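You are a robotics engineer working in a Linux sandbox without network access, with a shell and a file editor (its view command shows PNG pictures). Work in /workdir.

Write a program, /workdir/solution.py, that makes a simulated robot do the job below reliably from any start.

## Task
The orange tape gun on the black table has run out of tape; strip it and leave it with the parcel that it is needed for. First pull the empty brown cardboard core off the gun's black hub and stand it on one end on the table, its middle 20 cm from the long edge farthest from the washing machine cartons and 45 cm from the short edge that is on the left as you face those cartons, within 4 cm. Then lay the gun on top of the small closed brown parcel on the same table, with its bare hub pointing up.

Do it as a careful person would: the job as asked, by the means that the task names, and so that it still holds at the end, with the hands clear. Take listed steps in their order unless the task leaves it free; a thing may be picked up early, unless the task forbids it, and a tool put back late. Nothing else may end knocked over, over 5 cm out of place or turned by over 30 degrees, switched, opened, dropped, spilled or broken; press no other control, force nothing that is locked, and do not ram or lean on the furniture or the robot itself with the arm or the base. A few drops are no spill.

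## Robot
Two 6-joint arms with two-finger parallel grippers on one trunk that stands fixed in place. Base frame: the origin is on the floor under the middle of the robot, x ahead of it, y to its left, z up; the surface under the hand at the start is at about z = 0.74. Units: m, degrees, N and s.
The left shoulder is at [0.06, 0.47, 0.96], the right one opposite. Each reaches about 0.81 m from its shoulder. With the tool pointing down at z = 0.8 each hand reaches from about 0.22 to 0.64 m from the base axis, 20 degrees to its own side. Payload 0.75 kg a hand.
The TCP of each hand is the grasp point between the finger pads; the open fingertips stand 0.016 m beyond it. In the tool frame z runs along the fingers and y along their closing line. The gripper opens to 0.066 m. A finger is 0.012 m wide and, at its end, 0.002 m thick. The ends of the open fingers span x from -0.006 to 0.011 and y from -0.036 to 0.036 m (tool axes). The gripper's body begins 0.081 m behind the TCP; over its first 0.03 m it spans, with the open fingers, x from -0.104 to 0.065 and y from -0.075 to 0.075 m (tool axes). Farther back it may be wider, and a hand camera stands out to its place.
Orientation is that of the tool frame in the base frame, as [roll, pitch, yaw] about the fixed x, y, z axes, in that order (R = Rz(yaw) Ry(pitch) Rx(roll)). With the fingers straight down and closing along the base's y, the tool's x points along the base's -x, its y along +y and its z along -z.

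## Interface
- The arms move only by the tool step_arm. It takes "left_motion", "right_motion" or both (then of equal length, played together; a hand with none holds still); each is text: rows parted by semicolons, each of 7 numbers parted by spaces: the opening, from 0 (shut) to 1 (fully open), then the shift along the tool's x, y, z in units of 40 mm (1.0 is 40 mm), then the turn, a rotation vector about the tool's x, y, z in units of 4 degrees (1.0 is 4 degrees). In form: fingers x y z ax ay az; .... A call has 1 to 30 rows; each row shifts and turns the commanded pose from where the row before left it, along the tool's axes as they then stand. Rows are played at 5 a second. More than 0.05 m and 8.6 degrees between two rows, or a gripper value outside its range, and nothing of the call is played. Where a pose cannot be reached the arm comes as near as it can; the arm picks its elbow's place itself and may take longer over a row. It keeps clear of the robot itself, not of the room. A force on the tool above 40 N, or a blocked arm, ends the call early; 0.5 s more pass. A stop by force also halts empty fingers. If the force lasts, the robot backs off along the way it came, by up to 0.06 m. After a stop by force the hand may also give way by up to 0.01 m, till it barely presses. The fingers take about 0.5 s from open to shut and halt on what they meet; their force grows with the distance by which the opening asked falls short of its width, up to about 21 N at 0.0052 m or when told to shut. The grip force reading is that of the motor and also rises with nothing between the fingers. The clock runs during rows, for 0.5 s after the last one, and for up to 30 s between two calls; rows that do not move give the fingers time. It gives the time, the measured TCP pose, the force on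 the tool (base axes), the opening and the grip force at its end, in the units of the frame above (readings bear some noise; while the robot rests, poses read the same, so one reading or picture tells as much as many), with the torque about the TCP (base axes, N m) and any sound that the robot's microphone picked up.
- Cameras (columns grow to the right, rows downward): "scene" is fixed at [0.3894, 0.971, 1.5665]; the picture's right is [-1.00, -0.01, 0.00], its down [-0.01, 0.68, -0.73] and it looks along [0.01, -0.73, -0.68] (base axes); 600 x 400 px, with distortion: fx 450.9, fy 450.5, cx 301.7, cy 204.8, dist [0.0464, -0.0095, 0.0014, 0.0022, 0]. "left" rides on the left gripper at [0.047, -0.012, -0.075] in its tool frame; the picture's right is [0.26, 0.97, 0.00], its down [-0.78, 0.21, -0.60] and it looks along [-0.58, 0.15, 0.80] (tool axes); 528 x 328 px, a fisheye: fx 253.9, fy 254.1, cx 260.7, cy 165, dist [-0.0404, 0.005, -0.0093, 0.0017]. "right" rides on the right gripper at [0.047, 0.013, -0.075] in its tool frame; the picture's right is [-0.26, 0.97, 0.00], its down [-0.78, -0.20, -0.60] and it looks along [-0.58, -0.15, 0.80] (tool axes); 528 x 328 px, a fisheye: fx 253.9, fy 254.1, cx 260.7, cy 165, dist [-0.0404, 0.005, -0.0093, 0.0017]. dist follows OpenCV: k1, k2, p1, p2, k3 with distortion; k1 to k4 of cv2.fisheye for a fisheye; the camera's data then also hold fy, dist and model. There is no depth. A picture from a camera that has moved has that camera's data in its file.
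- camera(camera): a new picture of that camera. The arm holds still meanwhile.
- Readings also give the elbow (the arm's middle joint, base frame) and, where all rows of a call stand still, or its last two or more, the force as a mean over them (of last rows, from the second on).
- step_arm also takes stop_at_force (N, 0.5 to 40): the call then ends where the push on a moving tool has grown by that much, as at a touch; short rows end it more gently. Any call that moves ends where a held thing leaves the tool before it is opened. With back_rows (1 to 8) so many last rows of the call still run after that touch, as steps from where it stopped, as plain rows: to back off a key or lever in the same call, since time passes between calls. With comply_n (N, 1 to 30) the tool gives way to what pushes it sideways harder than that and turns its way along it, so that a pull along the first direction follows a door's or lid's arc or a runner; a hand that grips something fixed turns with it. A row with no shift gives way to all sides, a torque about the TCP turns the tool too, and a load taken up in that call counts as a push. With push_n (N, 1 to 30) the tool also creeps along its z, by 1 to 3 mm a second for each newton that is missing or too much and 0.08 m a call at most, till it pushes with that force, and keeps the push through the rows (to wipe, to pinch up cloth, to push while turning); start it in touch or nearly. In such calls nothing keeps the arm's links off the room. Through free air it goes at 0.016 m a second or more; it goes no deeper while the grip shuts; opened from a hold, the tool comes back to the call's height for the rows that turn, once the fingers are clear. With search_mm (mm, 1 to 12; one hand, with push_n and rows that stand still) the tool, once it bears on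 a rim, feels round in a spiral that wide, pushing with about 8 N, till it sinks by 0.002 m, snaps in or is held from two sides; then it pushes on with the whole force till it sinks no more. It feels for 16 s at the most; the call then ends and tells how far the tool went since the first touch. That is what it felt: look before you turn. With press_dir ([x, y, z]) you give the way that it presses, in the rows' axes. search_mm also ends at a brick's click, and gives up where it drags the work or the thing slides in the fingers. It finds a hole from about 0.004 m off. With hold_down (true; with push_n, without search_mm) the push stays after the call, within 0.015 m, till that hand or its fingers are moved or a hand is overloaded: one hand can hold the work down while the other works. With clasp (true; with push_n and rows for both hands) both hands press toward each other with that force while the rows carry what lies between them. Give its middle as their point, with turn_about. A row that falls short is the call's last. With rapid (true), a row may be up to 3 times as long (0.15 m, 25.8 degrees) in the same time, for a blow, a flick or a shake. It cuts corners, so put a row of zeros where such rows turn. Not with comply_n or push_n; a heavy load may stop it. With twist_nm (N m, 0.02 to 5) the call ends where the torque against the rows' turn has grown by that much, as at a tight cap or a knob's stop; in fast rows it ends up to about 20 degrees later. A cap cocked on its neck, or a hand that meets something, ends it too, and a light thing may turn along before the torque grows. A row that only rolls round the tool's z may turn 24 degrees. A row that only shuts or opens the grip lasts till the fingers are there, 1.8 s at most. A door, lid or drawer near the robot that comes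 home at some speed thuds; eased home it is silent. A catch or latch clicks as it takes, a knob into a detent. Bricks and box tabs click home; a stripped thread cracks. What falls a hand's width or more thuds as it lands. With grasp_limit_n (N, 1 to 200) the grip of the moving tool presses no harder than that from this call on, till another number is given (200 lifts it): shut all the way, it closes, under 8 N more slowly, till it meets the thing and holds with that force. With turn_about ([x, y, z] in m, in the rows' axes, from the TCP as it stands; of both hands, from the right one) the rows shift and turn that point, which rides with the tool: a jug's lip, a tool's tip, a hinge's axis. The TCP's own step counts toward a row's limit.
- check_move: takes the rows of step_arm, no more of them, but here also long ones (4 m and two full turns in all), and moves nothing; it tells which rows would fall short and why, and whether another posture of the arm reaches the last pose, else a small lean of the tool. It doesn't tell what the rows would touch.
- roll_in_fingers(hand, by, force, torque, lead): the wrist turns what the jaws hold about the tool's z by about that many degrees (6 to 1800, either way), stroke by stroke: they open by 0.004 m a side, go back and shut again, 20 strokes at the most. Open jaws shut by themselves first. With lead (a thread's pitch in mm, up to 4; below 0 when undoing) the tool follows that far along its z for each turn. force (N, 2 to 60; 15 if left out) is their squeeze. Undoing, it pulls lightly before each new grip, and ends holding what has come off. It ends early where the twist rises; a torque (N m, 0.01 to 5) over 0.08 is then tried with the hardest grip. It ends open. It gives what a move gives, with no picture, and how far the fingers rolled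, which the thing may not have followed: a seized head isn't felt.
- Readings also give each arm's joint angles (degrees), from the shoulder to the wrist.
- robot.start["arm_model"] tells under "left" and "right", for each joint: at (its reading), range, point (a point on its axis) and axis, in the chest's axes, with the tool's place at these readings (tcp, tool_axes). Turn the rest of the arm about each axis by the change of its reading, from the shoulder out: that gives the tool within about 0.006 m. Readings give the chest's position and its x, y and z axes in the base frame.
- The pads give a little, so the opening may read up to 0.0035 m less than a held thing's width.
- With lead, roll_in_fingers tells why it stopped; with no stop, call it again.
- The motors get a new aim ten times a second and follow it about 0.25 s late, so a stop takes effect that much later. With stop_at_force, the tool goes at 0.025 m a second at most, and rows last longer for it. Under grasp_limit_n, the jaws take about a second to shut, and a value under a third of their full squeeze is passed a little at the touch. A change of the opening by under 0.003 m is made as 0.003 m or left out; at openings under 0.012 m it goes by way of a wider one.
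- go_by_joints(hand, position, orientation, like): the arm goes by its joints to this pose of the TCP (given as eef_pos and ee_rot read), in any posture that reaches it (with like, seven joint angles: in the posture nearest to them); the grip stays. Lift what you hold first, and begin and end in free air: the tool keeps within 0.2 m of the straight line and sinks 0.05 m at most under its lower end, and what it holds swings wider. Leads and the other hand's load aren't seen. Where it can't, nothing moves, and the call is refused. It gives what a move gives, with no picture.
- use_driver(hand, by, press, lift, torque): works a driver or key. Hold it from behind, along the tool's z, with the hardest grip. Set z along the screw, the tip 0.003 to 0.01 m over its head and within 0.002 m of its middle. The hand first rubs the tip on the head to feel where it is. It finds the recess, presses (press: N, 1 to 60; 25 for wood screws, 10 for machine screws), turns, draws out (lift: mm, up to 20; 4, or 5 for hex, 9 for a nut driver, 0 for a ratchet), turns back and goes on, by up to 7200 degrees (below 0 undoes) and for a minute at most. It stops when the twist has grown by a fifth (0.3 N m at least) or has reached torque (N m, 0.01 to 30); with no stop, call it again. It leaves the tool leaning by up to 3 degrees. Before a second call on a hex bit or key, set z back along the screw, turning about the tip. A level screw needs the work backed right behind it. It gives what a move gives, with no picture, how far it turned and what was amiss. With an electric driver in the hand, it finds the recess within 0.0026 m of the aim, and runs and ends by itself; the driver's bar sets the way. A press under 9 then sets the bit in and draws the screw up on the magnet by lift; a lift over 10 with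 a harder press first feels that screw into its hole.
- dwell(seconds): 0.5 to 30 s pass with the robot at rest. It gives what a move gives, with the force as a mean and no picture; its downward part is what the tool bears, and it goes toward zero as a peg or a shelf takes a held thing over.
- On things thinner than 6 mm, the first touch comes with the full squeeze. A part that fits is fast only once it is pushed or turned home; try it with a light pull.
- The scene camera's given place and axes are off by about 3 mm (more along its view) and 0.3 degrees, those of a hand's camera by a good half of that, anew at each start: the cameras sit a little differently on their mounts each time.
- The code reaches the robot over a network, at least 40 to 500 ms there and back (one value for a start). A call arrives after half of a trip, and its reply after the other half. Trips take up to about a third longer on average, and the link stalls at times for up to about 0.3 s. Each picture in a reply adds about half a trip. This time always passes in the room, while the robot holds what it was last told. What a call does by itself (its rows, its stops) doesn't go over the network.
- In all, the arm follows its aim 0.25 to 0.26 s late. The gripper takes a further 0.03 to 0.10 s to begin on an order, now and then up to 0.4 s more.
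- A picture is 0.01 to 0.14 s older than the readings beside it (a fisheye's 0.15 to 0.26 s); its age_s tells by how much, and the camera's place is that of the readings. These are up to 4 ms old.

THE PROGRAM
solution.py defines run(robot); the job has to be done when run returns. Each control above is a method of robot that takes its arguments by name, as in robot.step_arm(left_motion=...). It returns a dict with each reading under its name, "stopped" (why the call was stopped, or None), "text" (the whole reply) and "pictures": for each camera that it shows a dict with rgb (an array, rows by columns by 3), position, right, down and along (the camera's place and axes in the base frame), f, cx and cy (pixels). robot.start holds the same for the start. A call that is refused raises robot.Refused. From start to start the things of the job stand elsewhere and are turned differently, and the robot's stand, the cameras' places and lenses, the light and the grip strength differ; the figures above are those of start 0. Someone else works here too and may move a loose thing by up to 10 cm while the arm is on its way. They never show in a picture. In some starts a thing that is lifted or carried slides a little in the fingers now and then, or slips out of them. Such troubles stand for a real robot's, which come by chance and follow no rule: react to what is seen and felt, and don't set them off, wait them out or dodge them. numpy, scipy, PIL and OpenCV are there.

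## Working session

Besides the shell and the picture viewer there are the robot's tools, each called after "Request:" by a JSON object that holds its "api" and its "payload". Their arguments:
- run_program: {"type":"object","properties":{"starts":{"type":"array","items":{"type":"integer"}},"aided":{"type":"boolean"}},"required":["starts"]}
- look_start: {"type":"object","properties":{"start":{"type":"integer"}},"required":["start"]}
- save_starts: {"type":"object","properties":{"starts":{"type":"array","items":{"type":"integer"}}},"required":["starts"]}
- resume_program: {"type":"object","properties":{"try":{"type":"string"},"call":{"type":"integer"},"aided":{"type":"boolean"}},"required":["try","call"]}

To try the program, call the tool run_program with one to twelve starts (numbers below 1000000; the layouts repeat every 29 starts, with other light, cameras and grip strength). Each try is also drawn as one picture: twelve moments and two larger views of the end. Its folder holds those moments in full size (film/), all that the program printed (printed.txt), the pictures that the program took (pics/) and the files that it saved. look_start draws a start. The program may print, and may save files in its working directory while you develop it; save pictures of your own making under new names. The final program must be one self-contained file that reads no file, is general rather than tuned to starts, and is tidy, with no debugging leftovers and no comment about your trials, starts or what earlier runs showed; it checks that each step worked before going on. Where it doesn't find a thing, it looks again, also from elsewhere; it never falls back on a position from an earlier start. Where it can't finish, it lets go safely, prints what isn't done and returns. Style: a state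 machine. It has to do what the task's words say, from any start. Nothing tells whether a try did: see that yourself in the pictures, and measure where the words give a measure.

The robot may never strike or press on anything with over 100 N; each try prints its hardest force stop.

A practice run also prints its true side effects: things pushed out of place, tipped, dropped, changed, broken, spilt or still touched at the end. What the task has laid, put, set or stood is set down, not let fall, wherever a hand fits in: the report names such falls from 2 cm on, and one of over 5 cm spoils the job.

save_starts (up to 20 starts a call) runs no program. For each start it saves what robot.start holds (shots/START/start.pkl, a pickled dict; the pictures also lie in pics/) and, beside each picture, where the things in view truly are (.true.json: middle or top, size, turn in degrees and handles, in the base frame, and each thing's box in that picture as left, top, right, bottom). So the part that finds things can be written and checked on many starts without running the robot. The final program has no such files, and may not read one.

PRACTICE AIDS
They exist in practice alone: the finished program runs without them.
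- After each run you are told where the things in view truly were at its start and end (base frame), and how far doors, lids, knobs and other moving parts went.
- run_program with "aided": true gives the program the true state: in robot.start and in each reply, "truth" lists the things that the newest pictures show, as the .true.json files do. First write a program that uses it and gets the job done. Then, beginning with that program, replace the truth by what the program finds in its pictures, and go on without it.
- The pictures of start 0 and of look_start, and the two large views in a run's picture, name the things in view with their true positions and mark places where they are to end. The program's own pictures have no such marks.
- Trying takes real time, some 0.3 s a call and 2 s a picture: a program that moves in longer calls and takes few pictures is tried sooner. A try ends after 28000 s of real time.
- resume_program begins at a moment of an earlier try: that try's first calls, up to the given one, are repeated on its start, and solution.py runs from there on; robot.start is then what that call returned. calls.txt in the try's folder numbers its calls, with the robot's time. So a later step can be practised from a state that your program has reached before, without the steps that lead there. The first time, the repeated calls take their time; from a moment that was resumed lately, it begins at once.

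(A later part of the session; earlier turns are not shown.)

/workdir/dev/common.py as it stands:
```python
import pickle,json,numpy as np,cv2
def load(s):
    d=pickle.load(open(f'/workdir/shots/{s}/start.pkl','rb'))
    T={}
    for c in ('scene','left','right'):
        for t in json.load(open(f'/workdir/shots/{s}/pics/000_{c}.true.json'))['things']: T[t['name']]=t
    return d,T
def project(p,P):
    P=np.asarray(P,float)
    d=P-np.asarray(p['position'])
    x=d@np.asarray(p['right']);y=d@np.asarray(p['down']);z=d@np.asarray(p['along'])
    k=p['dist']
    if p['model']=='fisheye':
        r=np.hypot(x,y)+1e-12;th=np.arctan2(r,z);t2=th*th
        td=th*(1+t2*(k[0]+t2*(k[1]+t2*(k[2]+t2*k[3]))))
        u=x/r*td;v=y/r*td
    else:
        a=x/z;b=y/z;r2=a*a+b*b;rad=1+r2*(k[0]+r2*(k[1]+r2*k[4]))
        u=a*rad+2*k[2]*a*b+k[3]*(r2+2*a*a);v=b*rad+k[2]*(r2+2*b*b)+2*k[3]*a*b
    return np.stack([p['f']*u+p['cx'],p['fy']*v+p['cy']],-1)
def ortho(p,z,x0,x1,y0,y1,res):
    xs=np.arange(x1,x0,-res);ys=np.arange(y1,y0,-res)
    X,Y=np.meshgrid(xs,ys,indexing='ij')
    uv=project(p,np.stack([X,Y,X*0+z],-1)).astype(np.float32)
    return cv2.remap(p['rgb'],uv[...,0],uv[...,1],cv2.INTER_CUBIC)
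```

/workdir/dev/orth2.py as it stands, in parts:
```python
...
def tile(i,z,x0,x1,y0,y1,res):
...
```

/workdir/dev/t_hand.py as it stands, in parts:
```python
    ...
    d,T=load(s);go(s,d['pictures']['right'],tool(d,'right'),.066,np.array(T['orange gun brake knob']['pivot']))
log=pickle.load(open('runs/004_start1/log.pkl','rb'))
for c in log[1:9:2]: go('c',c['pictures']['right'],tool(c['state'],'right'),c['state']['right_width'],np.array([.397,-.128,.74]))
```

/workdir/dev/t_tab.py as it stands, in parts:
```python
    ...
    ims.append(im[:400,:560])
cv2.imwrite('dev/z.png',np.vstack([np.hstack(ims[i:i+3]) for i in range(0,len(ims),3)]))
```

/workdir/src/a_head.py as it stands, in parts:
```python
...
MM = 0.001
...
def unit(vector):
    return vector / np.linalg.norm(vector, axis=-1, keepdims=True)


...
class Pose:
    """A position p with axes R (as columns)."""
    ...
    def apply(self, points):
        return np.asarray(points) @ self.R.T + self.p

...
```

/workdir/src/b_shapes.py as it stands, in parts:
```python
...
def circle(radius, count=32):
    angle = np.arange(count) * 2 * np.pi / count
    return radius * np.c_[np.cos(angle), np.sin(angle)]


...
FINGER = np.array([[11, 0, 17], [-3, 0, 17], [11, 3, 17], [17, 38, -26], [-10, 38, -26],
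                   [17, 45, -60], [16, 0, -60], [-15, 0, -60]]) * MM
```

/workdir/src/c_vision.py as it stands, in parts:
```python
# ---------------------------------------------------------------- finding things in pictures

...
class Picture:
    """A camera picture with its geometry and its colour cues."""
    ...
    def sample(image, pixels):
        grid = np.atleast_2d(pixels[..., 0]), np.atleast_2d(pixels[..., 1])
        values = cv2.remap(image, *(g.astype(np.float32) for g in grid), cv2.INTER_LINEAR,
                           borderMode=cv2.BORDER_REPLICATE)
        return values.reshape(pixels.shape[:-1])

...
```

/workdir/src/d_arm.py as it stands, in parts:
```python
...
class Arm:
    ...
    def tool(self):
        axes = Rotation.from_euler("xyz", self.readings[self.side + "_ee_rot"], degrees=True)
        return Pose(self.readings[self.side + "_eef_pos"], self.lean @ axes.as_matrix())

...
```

View /workdir/runs/011_start2/film.png

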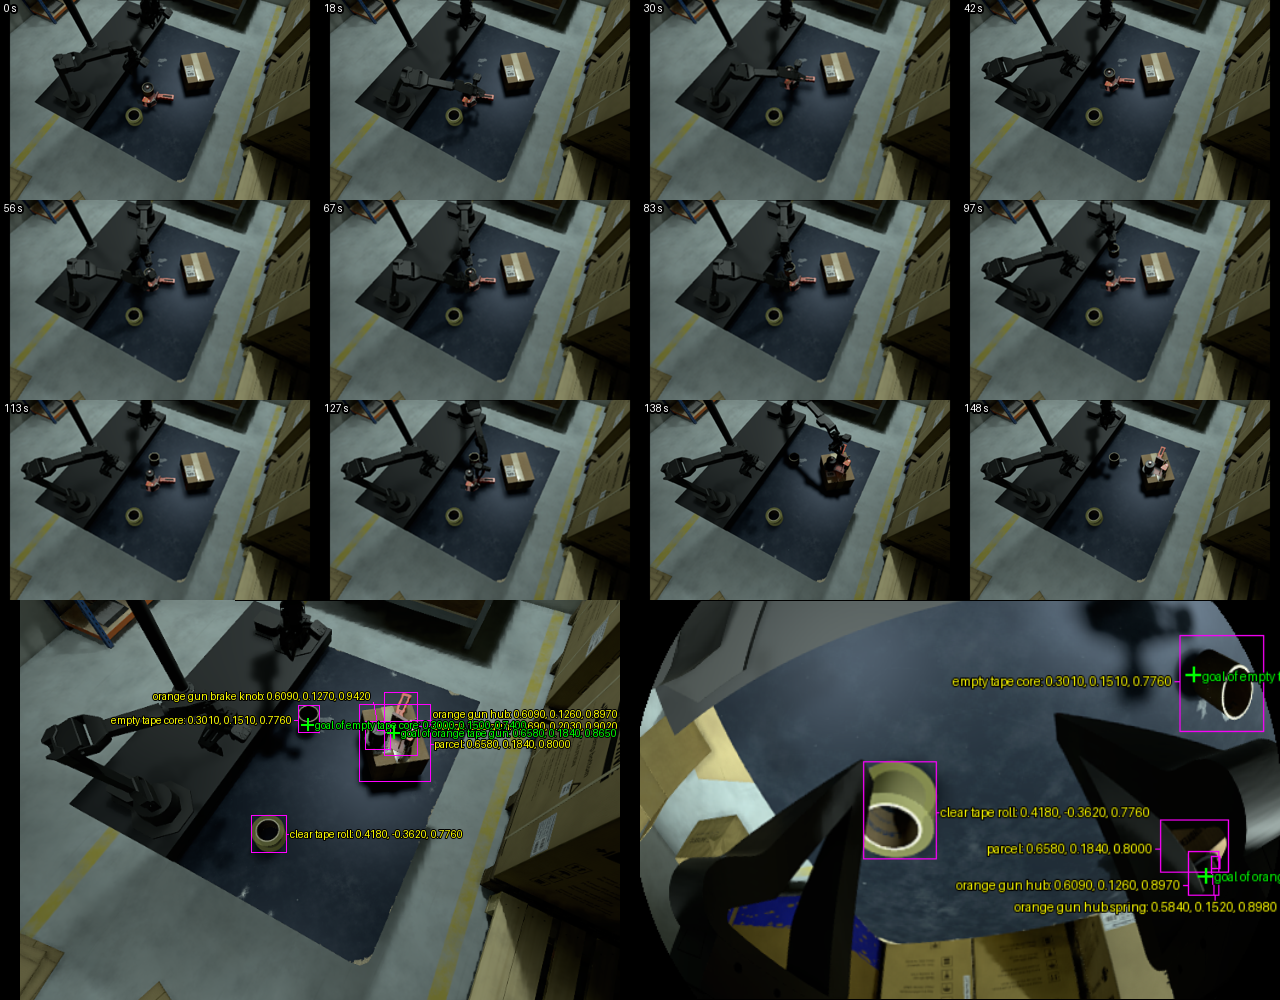

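Request:
{"api": "run_program", "payload": {"starts": [3,40,42,47,52,53], "aided": true}}

```text
start 3: the program ran to its end; ended at 144 s after 88 calls; force stops 0; side effects: none; picture: runs/012_start3/film.png
truly, at the start (base frame, m): empty tape core middle [0.397, -0.077, 0.783], turned 60.0 degrees; packing table top [0.505, 0.05, 0.74], turned -90.0 degrees; orange tape gun middle [0.487, -0.116, 0.782], turned -90.0 degrees; parcel middle [0.544, 0.205, 0.8], turned 50.0 degrees; orange gun brake knob middle [0.397, -0.078, 0.823], turned to 0.0 degrees (shut 0.0, open 180.0); orange gun hub middle [0.397, -0.079, 0.777], turned to -0.0 degrees (shut 0.0, open 360.0); orange gun wiper middle [0.396, -0.196, 0.782], turned to 0.0 degrees (shut -20.0, open 50.0); orange gun roller middle [0.461, -0.176, 0.782], turned to -0.0 degrees (shut 0.0, open 360.0); orange gun tape guide middle [0.488, -0.158, 0.786], turned to -0.2 degrees (shut 0.0, open 38.0); clear tape roll middle [0.418, -0.312, 0.776], turned -165.0 degrees
truly, at the end (base frame, m): empty tape core middle [0.301, 0.198, 0.776], turned 62.0 degrees; packing table top [0.505, 0.05, 0.74], turned -90.0 degrees; orange tape gun middle [0.568, 0.207, 0.902], turned -63.0 degrees; parcel middle [0.544, 0.205, 0.8], turned 50.0 degrees; orange gun brake knob middle [0.47, 0.2, 0.942], turned to 0.0 degrees (shut 0.0, open 180.0); orange gun hub spring middle [0.47, 0.236, 0.898], slid to -0.0 (shut 0.0, open 0.004); orange gun hub middle [0.47, 0.2, 0.897], turned to 3.5 degrees (shut 0.0, open 360.0); clear tape roll middle [0.418, -0.312, 0.776], turned -165.0 degrees; orange gun wiper middle [0.522, 0.094, 0.902], turned to 0.0 degrees (shut -20.0, open 50.0); orange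 gun roller middle [0.571, 0.141, 0.902], turned to -0.1 degrees (shut 0.0, open 360.0); orange gun tape guide middle [0.588, 0.17, 0.905], turned to -0.2 degrees (shut 0.0, open 38.0)
truly, parts that move: orange gun brake knob turns from 0 (shut) to 180 (open) degrees: 0 at the start, 0 to 0 on the way, 0 at the end; orange gun hub turns from 0 (shut) to 360 (open) degrees: -0 at the start, -1.2 to 3.5 on the way, 3.5 at the end; orange gun wiper turns from -20 (shut) to 50 (open) degrees: 0 at the start, 0 to 0 on the way, 0 at the end; orange gun roller turns from 0 (shut) to 360 (open) degrees: -0 at the start, -0.1 to -0 on the way, -0.1 at the end; orange gun tape guide turns from 0 (shut) to 38 (open) degrees: -0.2 at the start, -0.2 to -0.2 on the way, -0.2 at the end; orange gun hub spring slides from 0 (shut) to 4 (open) mm: 1.6 at the start, -0 to 2.6 on the way, -0 at the end
done

start 40: the program ran to its end; ended at 57 s after 26 calls; force stops 0; side effects: none; picture: runs/012_start40/film.png
truly, at the start (base frame, m): empty tape core middle [0.397, -0.277, 0.783], turned 60.0 degrees; packing table top [0.505, -0.15, 0.74], turned -90.0 degrees; orange tape gun middle [0.487, -0.316, 0.782], turned -90.0 degrees; parcel middle [0.541, 0.135, 0.8], turned 111.0 degrees; orange gun brake knob middle [0.397, -0.278, 0.823], turned to 0.0 degrees (shut 0.0, open 180.0); orange gun hub middle [0.397, -0.279, 0.777], turned to -0.0 degrees (shut 0.0, open 360.0); orange gun wiper middle [0.396, -0.396, 0.782], turned to 0.0 degrees (shut -20.0, open 50.0); orange gun roller middle [0.461, -0.376, 0.782], turned to -0.0 degrees (shut 0.0, open 360.0); orange gun tape guide middle [0.488, -0.358, 0.786], turned to -0.2 degrees (shut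 0.0, open 38.0); clear tape roll middle [0.418, -0.512, 0.776], turned -165.0 degrees; clear tape end middle [0.473, -0.494, 0.776], turned to 0.0 degrees (shut 0.0, open 140.0)
truly, at the end (base frame, m): empty tape core middle [0.397, -0.277, 0.783], turned 60.0 degrees; packing table top [0.505, -0.15, 0.74], turned -90.0 degrees; orange tape gun middle [0.487, -0.316, 0.782], turned -90.0 degrees; parcel middle [0.541, 0.135, 0.8], turned 111.0 degrees; orange gun tape guide middle [0.488, -0.358, 0.786], turned to -0.2 degrees (shut 0.0, open 38.0); orange gun brake knob middle [0.397, -0.278, 0.823], turned to 0.0 degrees (shut 0.0, open 180.0); orange gun roller middle [0.461, -0.376, 0.782], turned to -0.0 degrees (shut 0.0, open 360.0); orange gun hub middle [0.397, -0.279, 0.777], turned to -0.0 degrees (shut 0.0, open 360.0); orange gun wiper middle [0.396, -0.396, 0.782], turned to 0.0 degrees (shut -20.0, open 50.0); clear tape end middle [0.473, -0.494, 0.776], turned to 0.0 degrees (shut 0.0, open 140.0); clear tape roll middle [0.418, -0.512, 0.776], turned -165.0 degrees
truly, parts that move: orange gun brake knob turns from 0 (shut) to 180 (open) degrees: 0 at the start, 0 to 0 on the way, 0 at the end; orange gun hub turns from 0 (shut) to 360 (open) degrees: -0 at the start, -0 to -0 on the way, -0 at the end; orange gun wiper turns from -20 (shut) to 50 (open) degrees: 0 at the start, 0 to 0 on the way, 0 at the end; orange gun roller turns from 0 (shut) to 360 (open) degrees: -0 at the start, -0 to -0 on the way, -0 at the end; orange gun tape guide turns from 0 (shut) to 38 (open) degrees: -0.2 at the start, -0.2 to -0.2 on the way, -0.2 at the end; clear tape end turns from 0 (shut) to 140 (open) degrees: 0 at the start, 0 to 0 on the way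, 0 at the end
shift_gun: the gun is not where it was
shift_gun: the gun is not where it was
shift_gun: the gun is not where it was
recover

start 42: the program ran to its end; ended at 84 s after 54 calls; force stops 0; side effects: none; picture: runs/012_start42/film.png
truly, at the start (base frame, m): empty tape core middle [0.547, -0.127, 0.783], turned 60.0 degrees; packing table top [0.655, 0.0, 0.74], turned -90.0 degrees; orange tape gun middle [0.637, -0.166, 0.782], turned -90.0 degrees; parcel middle [0.675, 0.108, 0.8], turned 177.0 degrees; orange gun brake knob middle [0.547, -0.128, 0.823], turned to 0.0 degrees (shut 0.0, open 180.0); orange gun hub middle [0.547, -0.129, 0.777], turned to -0.0 degrees (shut 0.0, open 360.0); orange gun wiper middle [0.546, -0.247, 0.782], turned to 0.0 degrees (shut -20.0, open 50.0); orange gun roller middle [0.611, -0.226, 0.782], turned to -0.0 degrees (shut 0.0, open 360.0); orange gun tape guide middle [0.638, -0.208, 0.786], turned to -0.2 degrees (shut 0.0, open 38.0); clear tape roll middle [0.568, -0.362, 0.776], turned -165.0 degrees
truly, at the end (base frame, m): empty tape core middle [0.35, -0.014, 0.782], turned 51.0 degrees; packing table top [0.655, 0.0, 0.74], turned -90.0 degrees; orange tape gun middle [0.423, -0.078, 0.782], turned -108.0 degrees; parcel middle [0.675, 0.108, 0.8], turned 177.0 degrees; orange gun brake knob middle [0.349, -0.015, 0.823], turned to 0.0 degrees (shut 0.0, open 180.0); orange gun hub middle [0.349, -0.015, 0.777], turned to 9.4 degrees (shut 0.0, open 360.0); orange gun wiper middle [0.311, -0.127, 0.782], turned to -0.0 degrees (shut -20.0, open 50.0); orange gun roller middle [0.38, -0.128, 0.782], turned to -0.1 degrees (shut 0.0, open 360.0); orange gun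 tape guide middle [0.411, -0.119, 0.786], turned to -0.2 degrees (shut 0.0, open 38.0)
truly, parts that move: orange gun brake knob turns from 0 (shut) to 180 (open) degrees: 0 at the start, 0 to 0 on the way, 0 at the end; orange gun hub turns from 0 (shut) to 360 (open) degrees: -0 at the start, -5.5 to 9.4 on the way, 9.4 at the end; orange gun wiper turns from -20 (shut) to 50 (open) degrees: 0 at the start, 0 to 0 on the way, -0 at the end; orange gun roller turns from 0 (shut) to 360 (open) degrees: -0 at the start, -0.1 to -0 on the way, -0.1 at the end; orange gun tape guide turns from 0 (shut) to 38 (open) degrees: -0.2 at the start, -0.2 to -0.2 on the way, -0.2 at the end; orange gun hub spring slides from 0 (shut) to 4 (open) mm: 1.6 at the start, 1.6 to 1.6 on the way, 1.6 at the end
pin_gun: the gun is not where it was
pin_gun: the gun is not where it was
pin_gun: the gun is not where it was
recover

start 47: the program ran to its end; ended at 79 s after 46 calls; force stops 0; side effects: tape gun is still touched; picture: runs/012_start47/film.png
truly, at the start (base frame, m): empty tape core middle [0.447, -0.227, 0.783], turned 60.0 degrees; orange tape gun middle [0.537, -0.266, 0.782], turned -90.0 degrees; parcel middle [0.627, 0.033, 0.8], turned -113.0 degrees; orange gun brake knob middle [0.447, -0.228, 0.823], turned to 0.0 degrees (shut 0.0, open 180.0); orange gun hub middle [0.447, -0.229, 0.777], turned to -0.0 degrees (shut 0.0, open 360.0); orange gun wiper middle [0.446, -0.346, 0.782], turned to 0.0 degrees (shut -20.0, open 50.0); orange gun roller middle [0.511, -0.326, 0.782], turned to -0.0 degrees (shut 0.0, open 360.0); orange gun tape guide middle [0.538, -0.308, 0.786], turned to -0.2 degrees (shut 0.0, open 38.0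); clear tape roll middle [0.468, -0.462, 0.776], turned -165.0 degrees
truly, at the end (base frame, m): empty tape core middle [0.258, -0.059, 0.782], turned 46.0 degrees; packing table top [0.555, -0.1, 0.74], turned -90.0 degrees; orange tape gun middle [0.337, -0.117, 0.782], turned -103.0 degrees; parcel middle [0.627, 0.033, 0.8], turned -113.0 degrees; orange gun roller middle [0.298, -0.17, 0.782], turned to 0.1 degrees (shut 0.0, open 360.0); orange gun wiper middle [0.23, -0.175, 0.782], turned to -0.0 degrees (shut -20.0, open 50.0); orange gun brake knob middle [0.258, -0.06, 0.823], turned to 0.0 degrees (shut 0.0, open 180.0); orange gun tape guide middle [0.328, -0.158, 0.786], turned to -0.2 degrees (shut 0.0, open 38.0); orange gun hub middle [0.258, -0.06, 0.777], turned to -0.4 degrees (shut 0.0, open 360.0); clear tape roll middle [0.468, -0.462, 0.776], turned -165.0 degrees
truly, parts that move: orange gun brake knob turns from 0 (shut) to 180 (open) degrees: 0 at the start, 0 to 0 on the way, 0 at the end; orange gun hub turns from 0 (shut) to 360 (open) degrees: -0 at the start, -0.4 to -0 on the way, -0.4 at the end; orange gun wiper turns from -20 (shut) to 50 (open) degrees: 0 at the start, -0.1 to 0 on the way, -0 at the end; orange gun roller turns from 0 (shut) to 360 (open) degrees: -0 at the start, -0 to 0.1 on the way, 0.1 at the end; orange gun tape guide turns from 0 (shut) to 38 (open) degrees: -0.2 at the start, -0.2 to -0.2 on the way, -0.2 at the end; orange gun hub spring slides from 0 (shut) to 4 (open) mm: 1.5 at the start, 1.5 to 1.5 on the way, 1.5 at the end
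pin_gun: the gun is not where it was
pin_gun: the gun is not where it was
pin_gun: the hand does not bear on the gun
recover

start 52: the program ran to its end; ended at 71 s after 38 calls; force stops 0; side effects: none; picture: runs/012_start52/film.png
truly, at the start (base frame, m): empty tape core middle [0.397, -0.227, 0.783], turned 60.0 degrees; packing table top [0.505, -0.1, 0.74], turned -90.0 degrees; orange tape gun middle [0.487, -0.266, 0.782], turned -90.0 degrees; parcel middle [0.604, 0.011, 0.8], turned 167.0 degrees; orange gun brake knob middle [0.397, -0.228, 0.823], turned to 0.0 degrees (shut 0.0, open 180.0); orange gun wiper middle [0.396, -0.346, 0.782], turned to 0.0 degrees (shut -20.0, open 50.0); orange gun roller middle [0.461, -0.326, 0.782], turned to -0.0 degrees (shut 0.0, open 360.0); orange gun hub middle [0.397, -0.229, 0.777], turned to -0.0 degrees (shut 0.0, open 360.0); orange gun tape guide middle [0.488, -0.308, 0.786], turned to -0.2 degrees (shut 0.0, open 38.0); clear tape roll middle [0.418, -0.462, 0.776], turned -165.0 degrees
truly, at the end (base frame, m): empty tape core middle [0.266, -0.085, 0.783], turned 44.0 degrees; orange tape gun middle [0.341, -0.147, 0.782], turned -106.0 degrees; parcel middle [0.604, 0.011, 0.8], turned 167.0 degrees; orange gun brake knob middle [0.265, -0.086, 0.823], turned to 0.0 degrees (shut 0.0, open 180.0); orange gun hub spring middle [0.29, -0.062, 0.778], slid to 0.0016 (shut 0.0, open 0.004); orange gun hub middle [0.265, -0.086, 0.777], turned to -0.0 degrees (shut 0.0, open 360.0); orange gun wiper middle [0.231, -0.199, 0.782], turned to -0.0 degrees (shut -20.0, open 50.0); orange gun tape guide middle [0.331, -0.187, 0.786], turned to -0.2 degrees (shut 0.0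, open 38.0); orange gun roller middle [0.3, -0.197, 0.782], turned to -0.0 degrees (shut 0.0, open 360.0); clear tape roll middle [0.418, -0.462, 0.776], turned -165.0 degrees
truly, parts that move: orange gun brake knob turns from 0 (shut) to 180 (open) degrees: 0 at the start, 0 to 0 on the way, 0 at the end; orange gun wiper turns from -20 (shut) to 50 (open) degrees: 0 at the start, 0 to 0 on the way, -0 at the end; orange gun roller turns from 0 (shut) to 360 (open) degrees: -0 at the start, -0 to -0 on the way, -0 at the end; orange gun hub turns from 0 (shut) to 360 (open) degrees: -0 at the start, -0 to -0 on the way, -0 at the end; orange gun tape guide turns from 0 (shut) to 38 (open) degrees: -0.2 at the start, -0.2 to -0.2 on the way, -0.2 at the end; orange gun hub spring slides from 0 (shut) to 4 (open) mm: 1.5 at the start, 1.5 to 1.6 on the way, 1.6 at the end
shift_gun: the gun is not where it was
pin_gun: the gun is not where it was
pin_gun: the gun is not where it was
recover

start 53: the program ran to its end; ended at 133 s after 83 calls; force stops 0; side effects: none; picture: runs/012_start53/film.png
truly, at the start (base frame, m): empty tape core middle [0.497, -0.077, 0.783], turned 60.0 degrees; packing table top [0.605, 0.05, 0.74], turned -90.0 degrees; orange tape gun middle [0.587, -0.116, 0.782], turned -90.0 degrees; parcel middle [0.737, 0.294, 0.8], turned -166.0 degrees; orange gun brake knob middle [0.497, -0.078, 0.823], turned to 0.0 degrees (shut 0.0, open 180.0); orange gun hub middle [0.497, -0.079, 0.777], turned to -0.0 degrees (shut 0.0, open 360.0); orange gun wiper middle [0.496, -0.196, 0.782], turned to 0.0 degrees (shut -20.0, open 50.0); orange gun roller middle [0.561, -0.176, 0.782], turned to -0.0 degrees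 (shut 0.0, open 360.0); orange gun tape guide middle [0.588, -0.158, 0.786], turned to -0.2 degrees (shut 0.0, open 38.0); clear tape roll middle [0.518, -0.312, 0.776], turned -165.0 degrees
truly, at the end (base frame, m): empty tape core middle [0.395, 0.205, 0.776], turned 73.0 degrees; packing table top [0.605, 0.05, 0.74], turned -90.0 degrees; orange tape gun middle [0.73, 0.309, 0.902], turned -4.0 degrees; parcel middle [0.737, 0.294, 0.8], turned -166.0 degrees; clear tape roll middle [0.518, -0.312, 0.776], turned -165.0 degrees
truly, parts that move: orange gun brake knob turns from 0 (shut) to 180 (open) degrees: 0 at the start, 0 to 0 on the way, 0 at the end; orange gun hub turns from 0 (shut) to 360 (open) degrees: -0 at the start, -9 to 0.2 on the way, -7.7 at the end; orange gun wiper turns from -20 (shut) to 50 (open) degrees: 0 at the start, 0 to 0 on the way, 0 at the end; orange gun roller turns from 0 (shut) to 360 (open) degrees: -0 at the start, -0.1 to -0 on the way, -0.1 at the end; orange gun tape guide turns from 0 (shut) to 38 (open) degrees: -0.2 at the start, -0.2 to -0.2 on the way, -0.2 at the end; orange gun hub spring slides from 0 (shut) to 4 (open) mm: 1.6 at the start, -0 to 1.7 on the way, -0 at the end
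survey: the parcel is not found
done
```

```bash
cd /workdir; cat > dev/v.py <<'EOF'
"""v.py run:idx,idx run:idx ... -> dev/z.png"""
import sys,pickle,numpy as np,cv2,glob
ims=[]
for a in sys.argv[1:]:
    r,sel=a.split(':');run=glob.glob('runs/%s'%r.replace('/','_start'))[0]
    log=pickle.load(open(run+'/log.pkl','rb'))
    for i in map(int,sel.split(',')):
        for k,p in log[i]['pictures'].items():
            im=cv2.resize(p['rgb'][:,:,::-1],(528,328),interpolation=cv2.INTER_AREA);im=(255*(im/255.)**0.75).astype(np.uint8)
            cv2.putText(im,'%s:%d'%(r,i),(5,20),0,0.6,(0,255,255),2);ims.append(im)
while len(ims)%3: ims.append(ims[0]*0)
cv2.imwrite('dev/z.png',np.vstack([np.hstack(ims[i:i+3]) for i in range(0,len(ims),3)]))
EOF
for s in 40 42 47 52 53; do echo "#### $s"; grep -E -B2 "BAD|SETBACK" runs/012_start$s/trace.txt | grep -v '^--' | sed -E "s/\('.*//" | cut -c1-120 | head -14; done
```

```text
#### 40
     sight [540.3 135.3 737. ] yaw 111 tilt 0.0 m0.86 s0.77 sp1.3 ok
  pic 4 right t17 
     sight [ 397.8 -279.   736.8] yaw 1 tilt 0.3 m0.59 s0.23 sp0.9 BAD
   SETBACK the gun is not where it was
     sight [541.  135.8 737.3] yaw 111 tilt 0.0 m0.87 s0.77 sp1.3 ok
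  pic 8 right t37 
     sight [ 397.6 -279.4  736.9] yaw 1 tilt 0.2 m0.61 s0.25 sp0.8 BAD
   SETBACK the gun is not where it was
     sight [540.9 136.  737.1] yaw 111 tilt 0.0 m0.87 s0.77 sp1.3 ok
  pic 12 right t57 
     sight [ 397.3 -279.6  737.1] yaw 1 tilt 0.1 m0.61 s0.25 sp0.8 BAD
   SETBACK the gun is not where it was
#### 42
     plan_pull 0.13
  pic 12 left t64 
     sight [355.6 -13.8 735.6] yaw -22 tilt 2.1 m0.96 s0.25 sp0.9 BAD
     sight [355.6 -13.8 735.6] yaw -22 tilt 2.1 m0.96 s0.25 sp0.9 BAD
   SETBACK the gun is not where it was
     plan_pull 0.13
  pic 14 left t74 
     sight [354.4 -13.3 734.8] yaw -22 tilt 2.0 m0.94 s0.24 sp0.9 BAD
     sight [354.4 -13.3 734.8] yaw -22 tilt 2.0 m0.94 s0.24 sp0.9 BAD
   SETBACK the gun is not where it was
     plan_pull 0.13
  pic 16 left t84 
     sight [354.8 -13.4 735.1] yaw -22 tilt 2.1 m0.95 s0.26 sp1.0 BAD
     sight [354.8 -13.4 735.1] yaw -22 tilt 2.1 m0.95 s0.26 sp1.0 BAD
#### 47
     plan_pull 0.28
  pic 8 left t42 
     sight [257.8 -60.  735.4] yaw -14 tilt 1.4 m0.94 s0.29 sp0.9 BAD
     sight [257.8 -60.  735.4] yaw -14 tilt 1.4 m0.94 s0.29 sp0.9 BAD
   SETBACK the gun is not where it was
     plan_pull 0.28
  pic 10 left t54 
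     sight [256.3 -61.9 732.2] yaw -14 tilt 1.2 m0.95 s0.27 sp0.9 BAD
     sight [256.3 -61.9 732.2] yaw -14 tilt 1.2 m0.95 s0.27 sp0.9 BAD
   SETBACK the gun is not where it was
     lower right [-0.1  2.7  7.5] F [-3.8  2.7 22.1] q [ 51.   8. 130.  23.  25.   3.]
     press_down right (15,) w 0.0 [ 268.5 -165.5  842.1] F [-3.3  1.7 22.3]
   SETBACK the hand does not bear on the gun
#### 52
     sight [607.7  14.9 738. ] yaw 167 tilt 0.0 m0.85 s0.75 sp1.0 ok
  pic 4 right t15 
     sight [ 399.2 -225.6  739.5] yaw -1 tilt 0.6 m0.35 s0.15 sp1.1 BAD
   SETBACK the gun is not where it was
     plan_pull 0.36
  pic 12 left t58 
     sight [263.1 -93.5 739.2] yaw -16 tilt 1.2 m0.89 s0.18 sp1.4 BAD
     sight [263.1 -93.5 739.2] yaw -16 tilt 1.2 m0.89 s0.18 sp1.4 BAD
   SETBACK the gun is not where it was
     plan_pull 0.36
  pic 14 left t71 
     sight [264.1 -93.9 738.8] yaw -15 tilt 1.2 m0.94 s0.21 sp1.2 BAD
     sight [264.1 -93.9 738.8] yaw -15 tilt 1.2 m0.94 s0.21 sp1.2 BAD
   SETBACK the gun is not where it was
#### 53
== survey t128
  pic 23 scene t132 
     sight [741.3 295.2 741.9] yaw 15 tilt 0.0 m0.65 s0.58 sp1.0 BAD
   SETBACK the parcel is not found
```

```bash
cd /workdir; python3 dev/v.py 012/40:2,4 012/52:4,12 012/42:12 012/47:14,15 012/53:21,23; tail -22 runs/012_start47/trace.txt | sed -E "s/\('parcel.*//" | cut -c1-150; grep -n "pic 2[0-3]" runs/012_start53/trace.txt | cut -c1-160
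```

```text
     set_opening left (0.066,) w 0.0659 [243.3 -31.6 884.1] F [-5.9 17.5  0.1]
== survey t58
  pic 11 scene t61 ('core', [0.257, -0.061, 0.782], 47.0, 0) ('gun', [0.335, -0.119, 0.782], -103.0, 0) 
     sight [633.4  25.4 736.3] yaw 67 tilt 0.0 m0.89 s0.79 sp1.2 ok
     sight [ 472.1 -468.8  736.3] yaw -0 tilt 0.0 m0.95 s0.95 sp2.6 ok
     sight [262.9 -68.3 736.3] yaw -13 tilt 0.0 m0.84 s0.76 sp1.3 ok
== choose t61
     spot_risk 1.04
     plan_spot 1.29 [250.  -40.  736.3] -15
== pin_gun t61
     plan_pull 0.28
  pic 12 left t68 ('core', [0.257, -0.061, 0.782], 47.0, 0) ('gun', [0.335, -0.119, 0.782], -103.0, 0) 
     sight [256.9 -61.  733.5] yaw -14 tilt 1.2 m0.97 s0.31 sp0.9 ok
  pic 13 scene t68 ('core', [0.257, -0.061, 0.782], 47.0, 0) ('gun', [0.335, -0.119, 0.782], -103.0, 0) 
     sight [625.6  29.9 733.9] yaw 67 tilt 0.0 m0.90 s0.80 sp1.2 ok
  pic 14 right t70 ('core', [0.257, -0.061, 0.782], 47.0, 0) ('gun', [0.335, -0.119, 0.782], -103.0, 0) 
     sight [262.7 -64.4 735.4] yaw -16 tilt 0.2 m0.88 s0.80 sp0.8 ok
  pic 15 right t72 ('core', [0.257, -0.061, 0.782], 47.0, 0) ('gun', [0.335, -0.119, 0.782], -103.0, 0) 
     sight [261.5 -67.8 735.4] yaw -16 tilt 0.7 m0.79 s0.24 sp1.4 ok
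     lower right [-0.1  2.7  7.5] F [-3.8  2.7 22.1] q [ 51.   8. 130.  23.  25.   3.]
     press_down right (15,) w 0.0 [ 268.5 -165.5  842.1] F [-3.3  1.7 22.3]
   SETBACK the hand does not bear on the gun
89:  pic 20 left t114 ('core', [0.395, 0.205, 0.776], 73.0, 0) ('gun', [0.445, -0.054, 0.806], -84.0, 4) ('parcel', [0.737, 0.294, 0.8], -166.0, 0)
93:  pic 21 left t122 ('core', [0.395, 0.205, 0.776], 73.0, 0) ('gun', [0.725, 0.32, 0.936], -3.0, 8) ('parcel', [0.737, 0.294, 0.8], -166.0, 0)
94:  pic 22 scene t122 ('core', [0.395, 0.205, 0.776], 73.0, 0) ('gun', [0.725, 0.32, 0.936], -3.0, 8) ('parcel', [0.737, 0.294, 0.8], -166.0, 0)
99:  pic 23 scene t132 ('core', [0.395, 0.205, 0.776], 73.0, 0) ('gun', [0.73, 0.309, 0.902], -4.0, 0) ('parcel', [0.737, 0.294, 0.8], -166.0, 0)
```

View /workdir/dev/z.png

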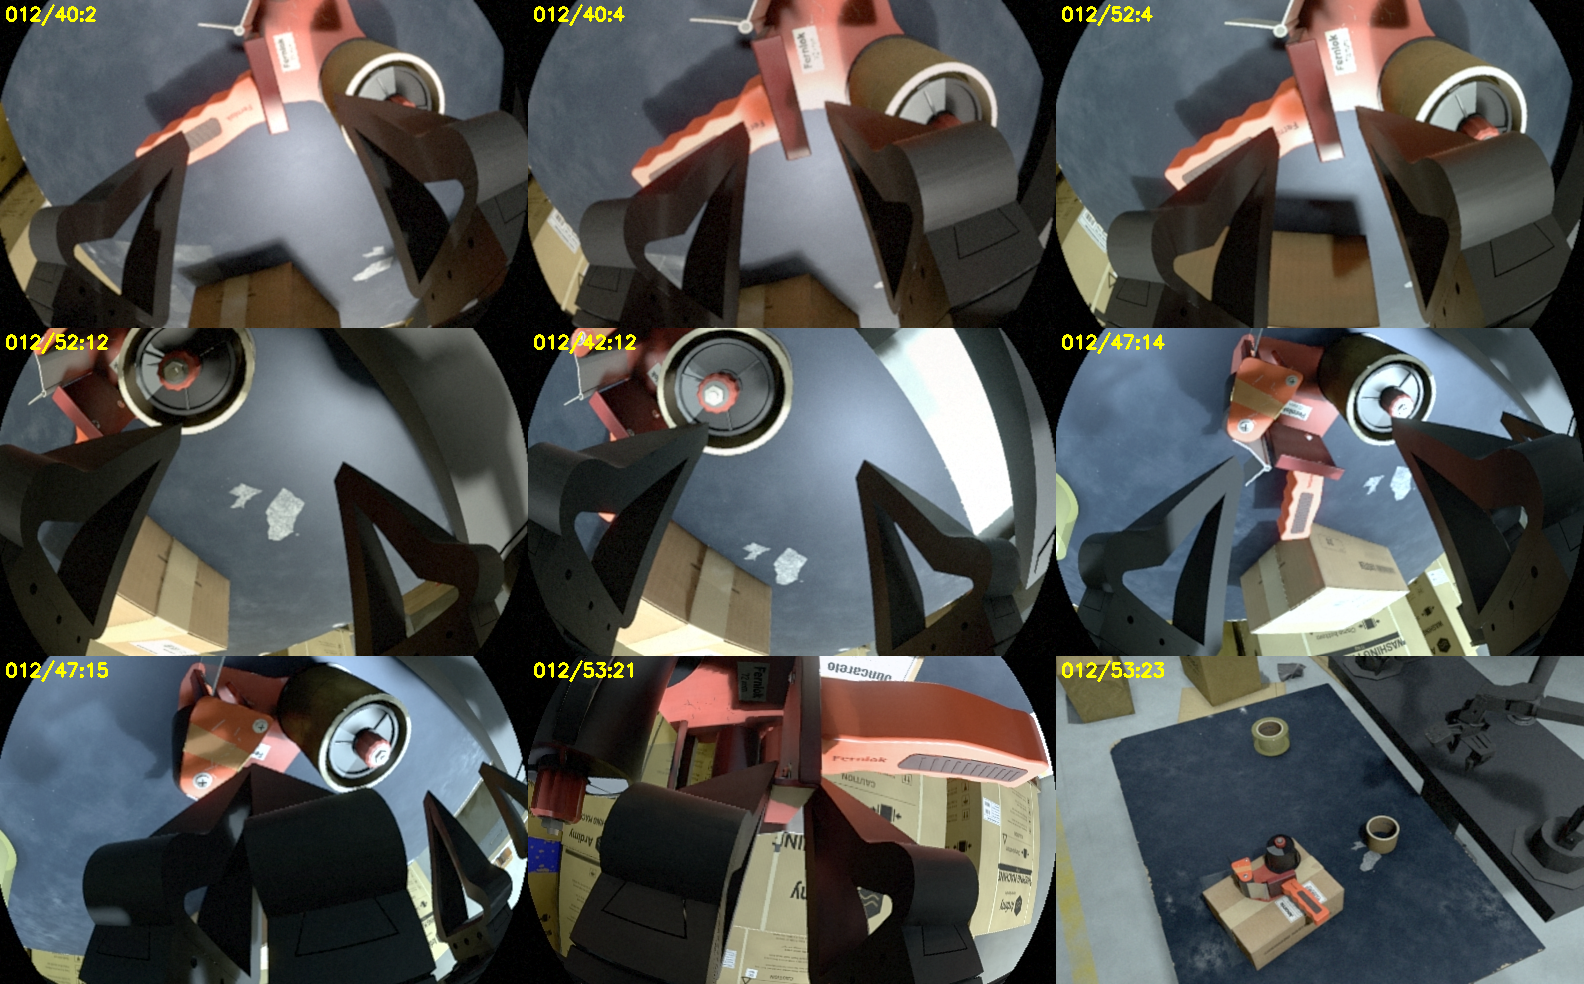

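```bash
cd /workdir; cat > dev/lib.py <<'EOF'
import sys,pickle,glob,time; sys.path.insert(0,'/workdir/dev')
exec(''.join(open(f).read() for f in sorted(glob.glob('/workdir/src/[a-z]_*.py'))))
np.set_printoptions(precision=1,suppress=True,linewidth=170)
def rtool(r,h): return Pose(r[h+'_eef_pos'],Rotation.from_euler('xyz',r[h+'_ee_rot'],degrees=True).as_matrix())
def getlog(r): return pickle.load(open(glob.glob('/workdir/runs/%s'%r.replace('/','_start'))[0]+'/log.pkl','rb'))
EOF
python3 - <<'EOF'
exec(open('dev/lib.py').read())
from common import load
rows=[]
for s in (47,2,40,52,3,53):
    d,T=load(s);row=[]
    for h in('left','right'):
        p=Picture(d['pictures'][h]);t=rtool(d,h);w=d[h+'_width']
        im=(255*(d['pictures'][h]['rgb'][:,:,::-1]/255.)**0.55).astype(np.uint8)
        for side in(1,-1):
            P=t.apply((FINGER+[0,w/2,0])*[1,side,1]);u=p.project(P);c=u[0].round().astype(int)
            z=cv2.resize(im[c[1]-12:c[1]+36,c[0]-36:c[0]+36],None,fx=5,fy=5,interpolation=cv2.INTER_CUBIC)
            for a,b in((0,1),(0,2),(2,3),(0,6),(1,7)):
                for q in p.project(P[a]+np.linspace(0,1,25)[:,None]*(P[b]-P[a])):
                    cv2.circle(z,tuple(((q-c+[36.5,12.5])*5).astype(int)),1,(0,255,0),-1)
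            row.append(z)
    rows.append(np.hstack(row))
cv2.imwrite('dev/z.png',np.vstack(rows))
EOF
```

```text
(no output)
```

View /workdir/dev/z.png

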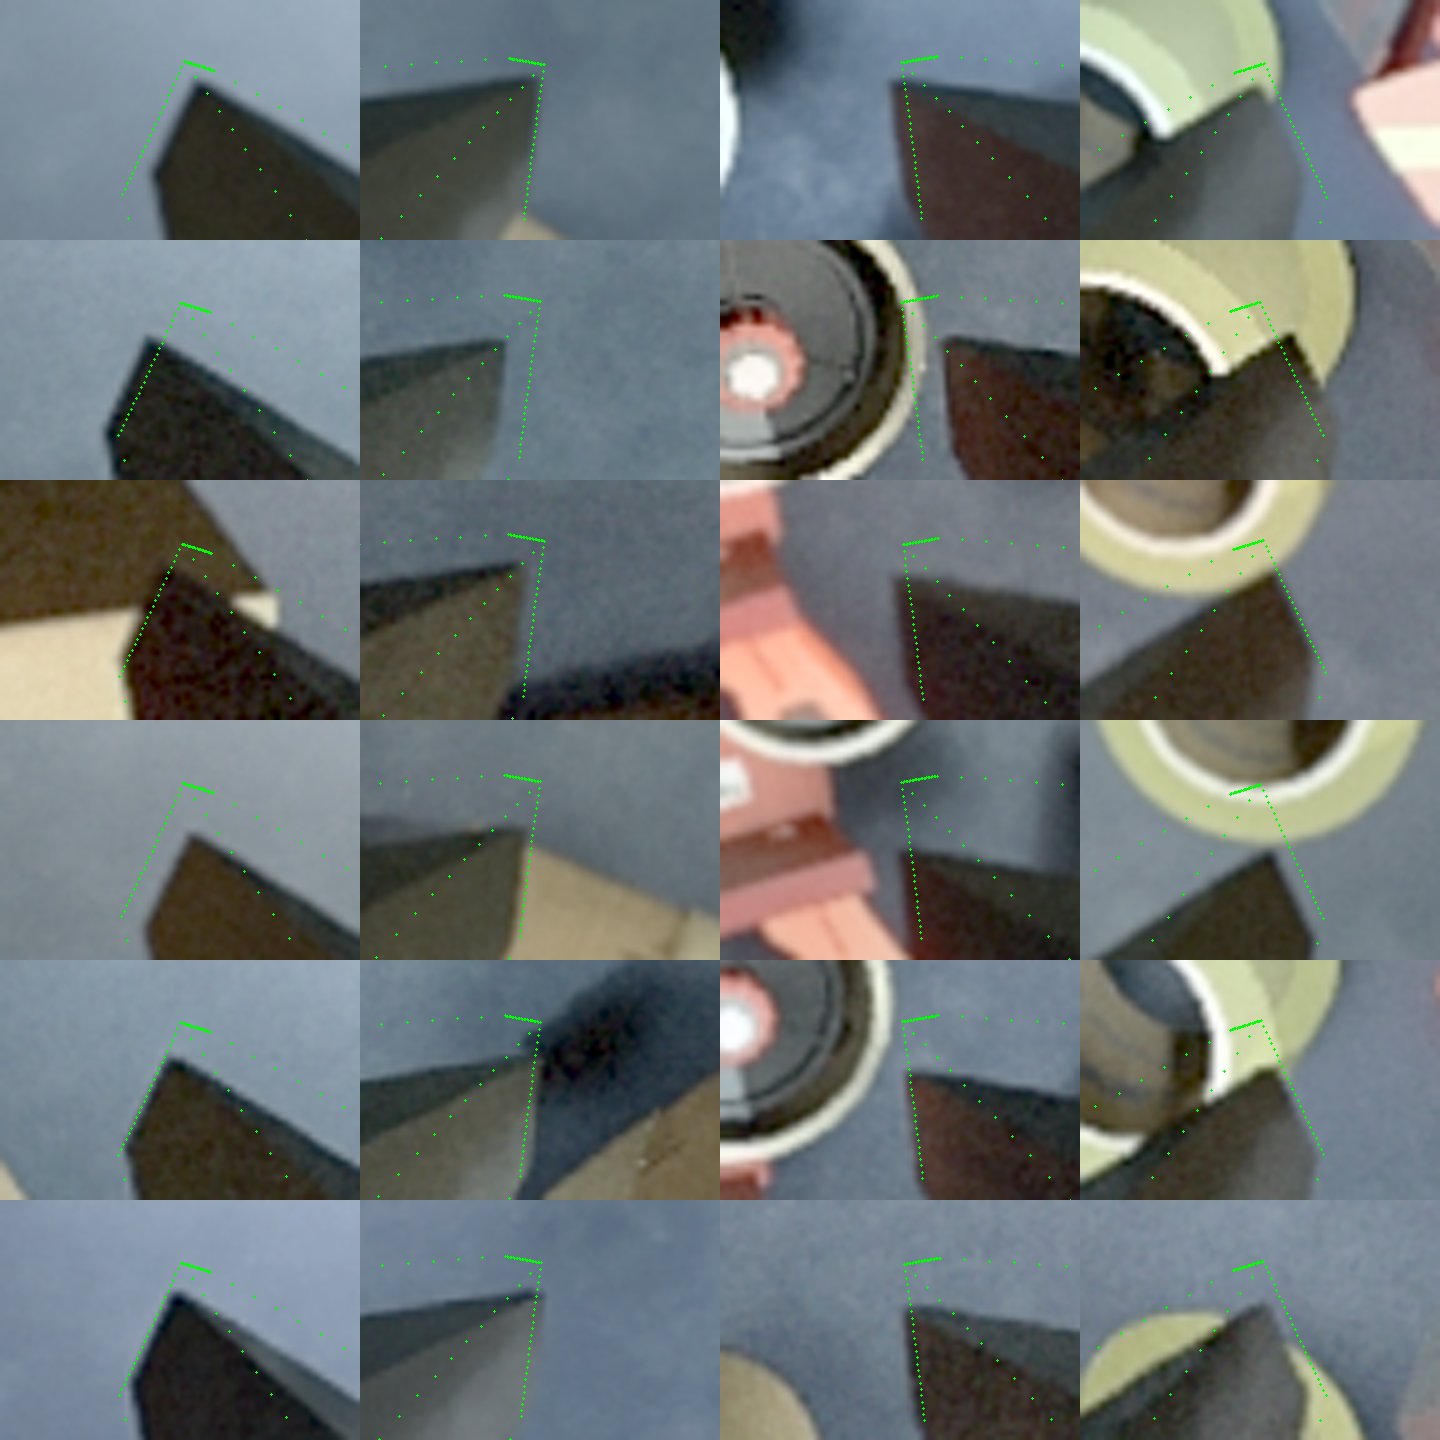

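```bash
cd /workdir; cat > dev/fcal.py <<'EOF'
exec(open('dev/lib.py').read())
from common import load
from scipy.optimize import minimize
D=[]
for s in range(60):
    d,T=load(s)
    for h in('left','right'): D.append((Picture(d['pictures'][h]),rtool(d,h),d[h+'_width']))
def samples(m,w):
    ax,bx,az,ay,cx,cy,dx=m
    A=np.array([ax,0,az]);B=np.array([bx,0,az]);A2=np.array([ax,ay,az]);C=np.array([cx,cy,az-20]);Dd=np.array([dx,0,az-16])
    sh=np.linspace(.1,.9,8)[:,None];P=[];T=[]
    for a,b in((C,A2),(A,B),(B,Dd)):
        P.append(a+sh*(b-a));T.append(np.tile(unit(b-a),(8,1)))
    P=np.vstack(P)*MM+[0,w/2,0];T=np.vstack(T)
    return np.vstack([P,P*[1,-1,1]]),np.vstack([T,-T*[1,-1,1]])
def score(p,t,w,m,shifts,d=1.2):
    P,T=samples(m,w);u=p.project(t.apply(P));al=unit(p.project(t.apply(P+1e-4*T))-u);n=np.c_[-al[:,1],al[:,0]]
    u=p.project(t.apply(P+shifts[:,None]))
    return np.tanh((p.sample(p.light,u+d*n)-p.sample(p.light,u-d*n))/.12).mean(1)
def grid(r,st):
    a=np.arange(-r,r+1e-9,st);return np.stack(np.meshgrid(a,a,a,indexing='ij'),-1).reshape(-1,3)*MM
m=np.array([9.,-1,15,.5,13,17,-7])
G=grid(7,1);G2=grid(1,.25)
p,t,w=D[0];print(score(p,t,w,m,G).max(),score(p,t,w,m,G).min())
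for it in range(4):
    S=[];Q=[]
    for p,t,w in D:
        s0=G[(score(p,t,w,m,G)-(G**2).sum(1)*800).argmax()];sc=score(p,t,w,m,G2+s0);S.append(G2[sc.argmax()]+s0);Q.append(sc.max())
    S=np.array(S);med=np.median(S,0);print(it,m,'med',med*1000,'L',np.median(S[::2],0)*1000,'R',np.median(S[1::2],0)*1000,'sd',S.std(0)*1000,'q %.3f %.3f'%(np.mean(Q),min(Q)))
    m[[0,1,4,6]]+=med[0]*1000;m[2]+=med[2]*1000;S[:,[0,2]]-=med[[0,2]]
    m=minimize(lambda m:-np.mean([score(p,t,w,m,s[None])[0] for (p,t,w),s in zip(D[:60],S)]),m,method='Powell',options=dict(maxfev=300,xtol=.05)).x
print(m);print(S[94:96]*1000,S[4:6]*1000,np.abs(S).max(0)*1000)
EOF
python3 dev/fcal.py
```

```text
0.56489426 -0.11735293
0 [ 9.  -1.  15.   0.5 13.  17.  -7. ] med [-0.8 -0.2  0.2] L [-0.9 -0.4  0. ] R [-0.8 -0.1  0.8] sd [1.3 1.3 2. ] q 0.590 0.342
1 [ 9.  -1.4 16.  -0.1 10.1 18.6 -5. ] med [ 0.  -0.4 -0.2] L [-0.1 -0.8 -0.8] R [ 0.  -0.2  0.4] sd [1.2 1.2 1.9] q 0.758 0.459
2 [ 8.9 -1.3 15.9  0.1 10.  18.6 -4.7] med [ 0.  -0.2  0. ] L [-0.1 -0.8 -0.2] R [ 0.  -0.1  0.6] sd [1.2 1.2 1.9] q 0.762 0.462
3 [ 8.9 -1.3 16.   0.2 10.  18.5 -4.6] med [ 0.  -0.4  0. ] L [-0.1 -0.8 -0.5] R [ 0.  -0.1  0.6] sd [1.2 1.3 1.9] q 0.764 0.461
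[ 8.8 -1.2 16.   0.3 10.  18.5 -4.5]
[[ 2.3  0.5 -1.5]
 [ 0.8 -1.2  1.5]] [[-1.  -2.   0.2]
 [-0.5  2.3 -0.5]] [3.3 3.5 6. ]
```

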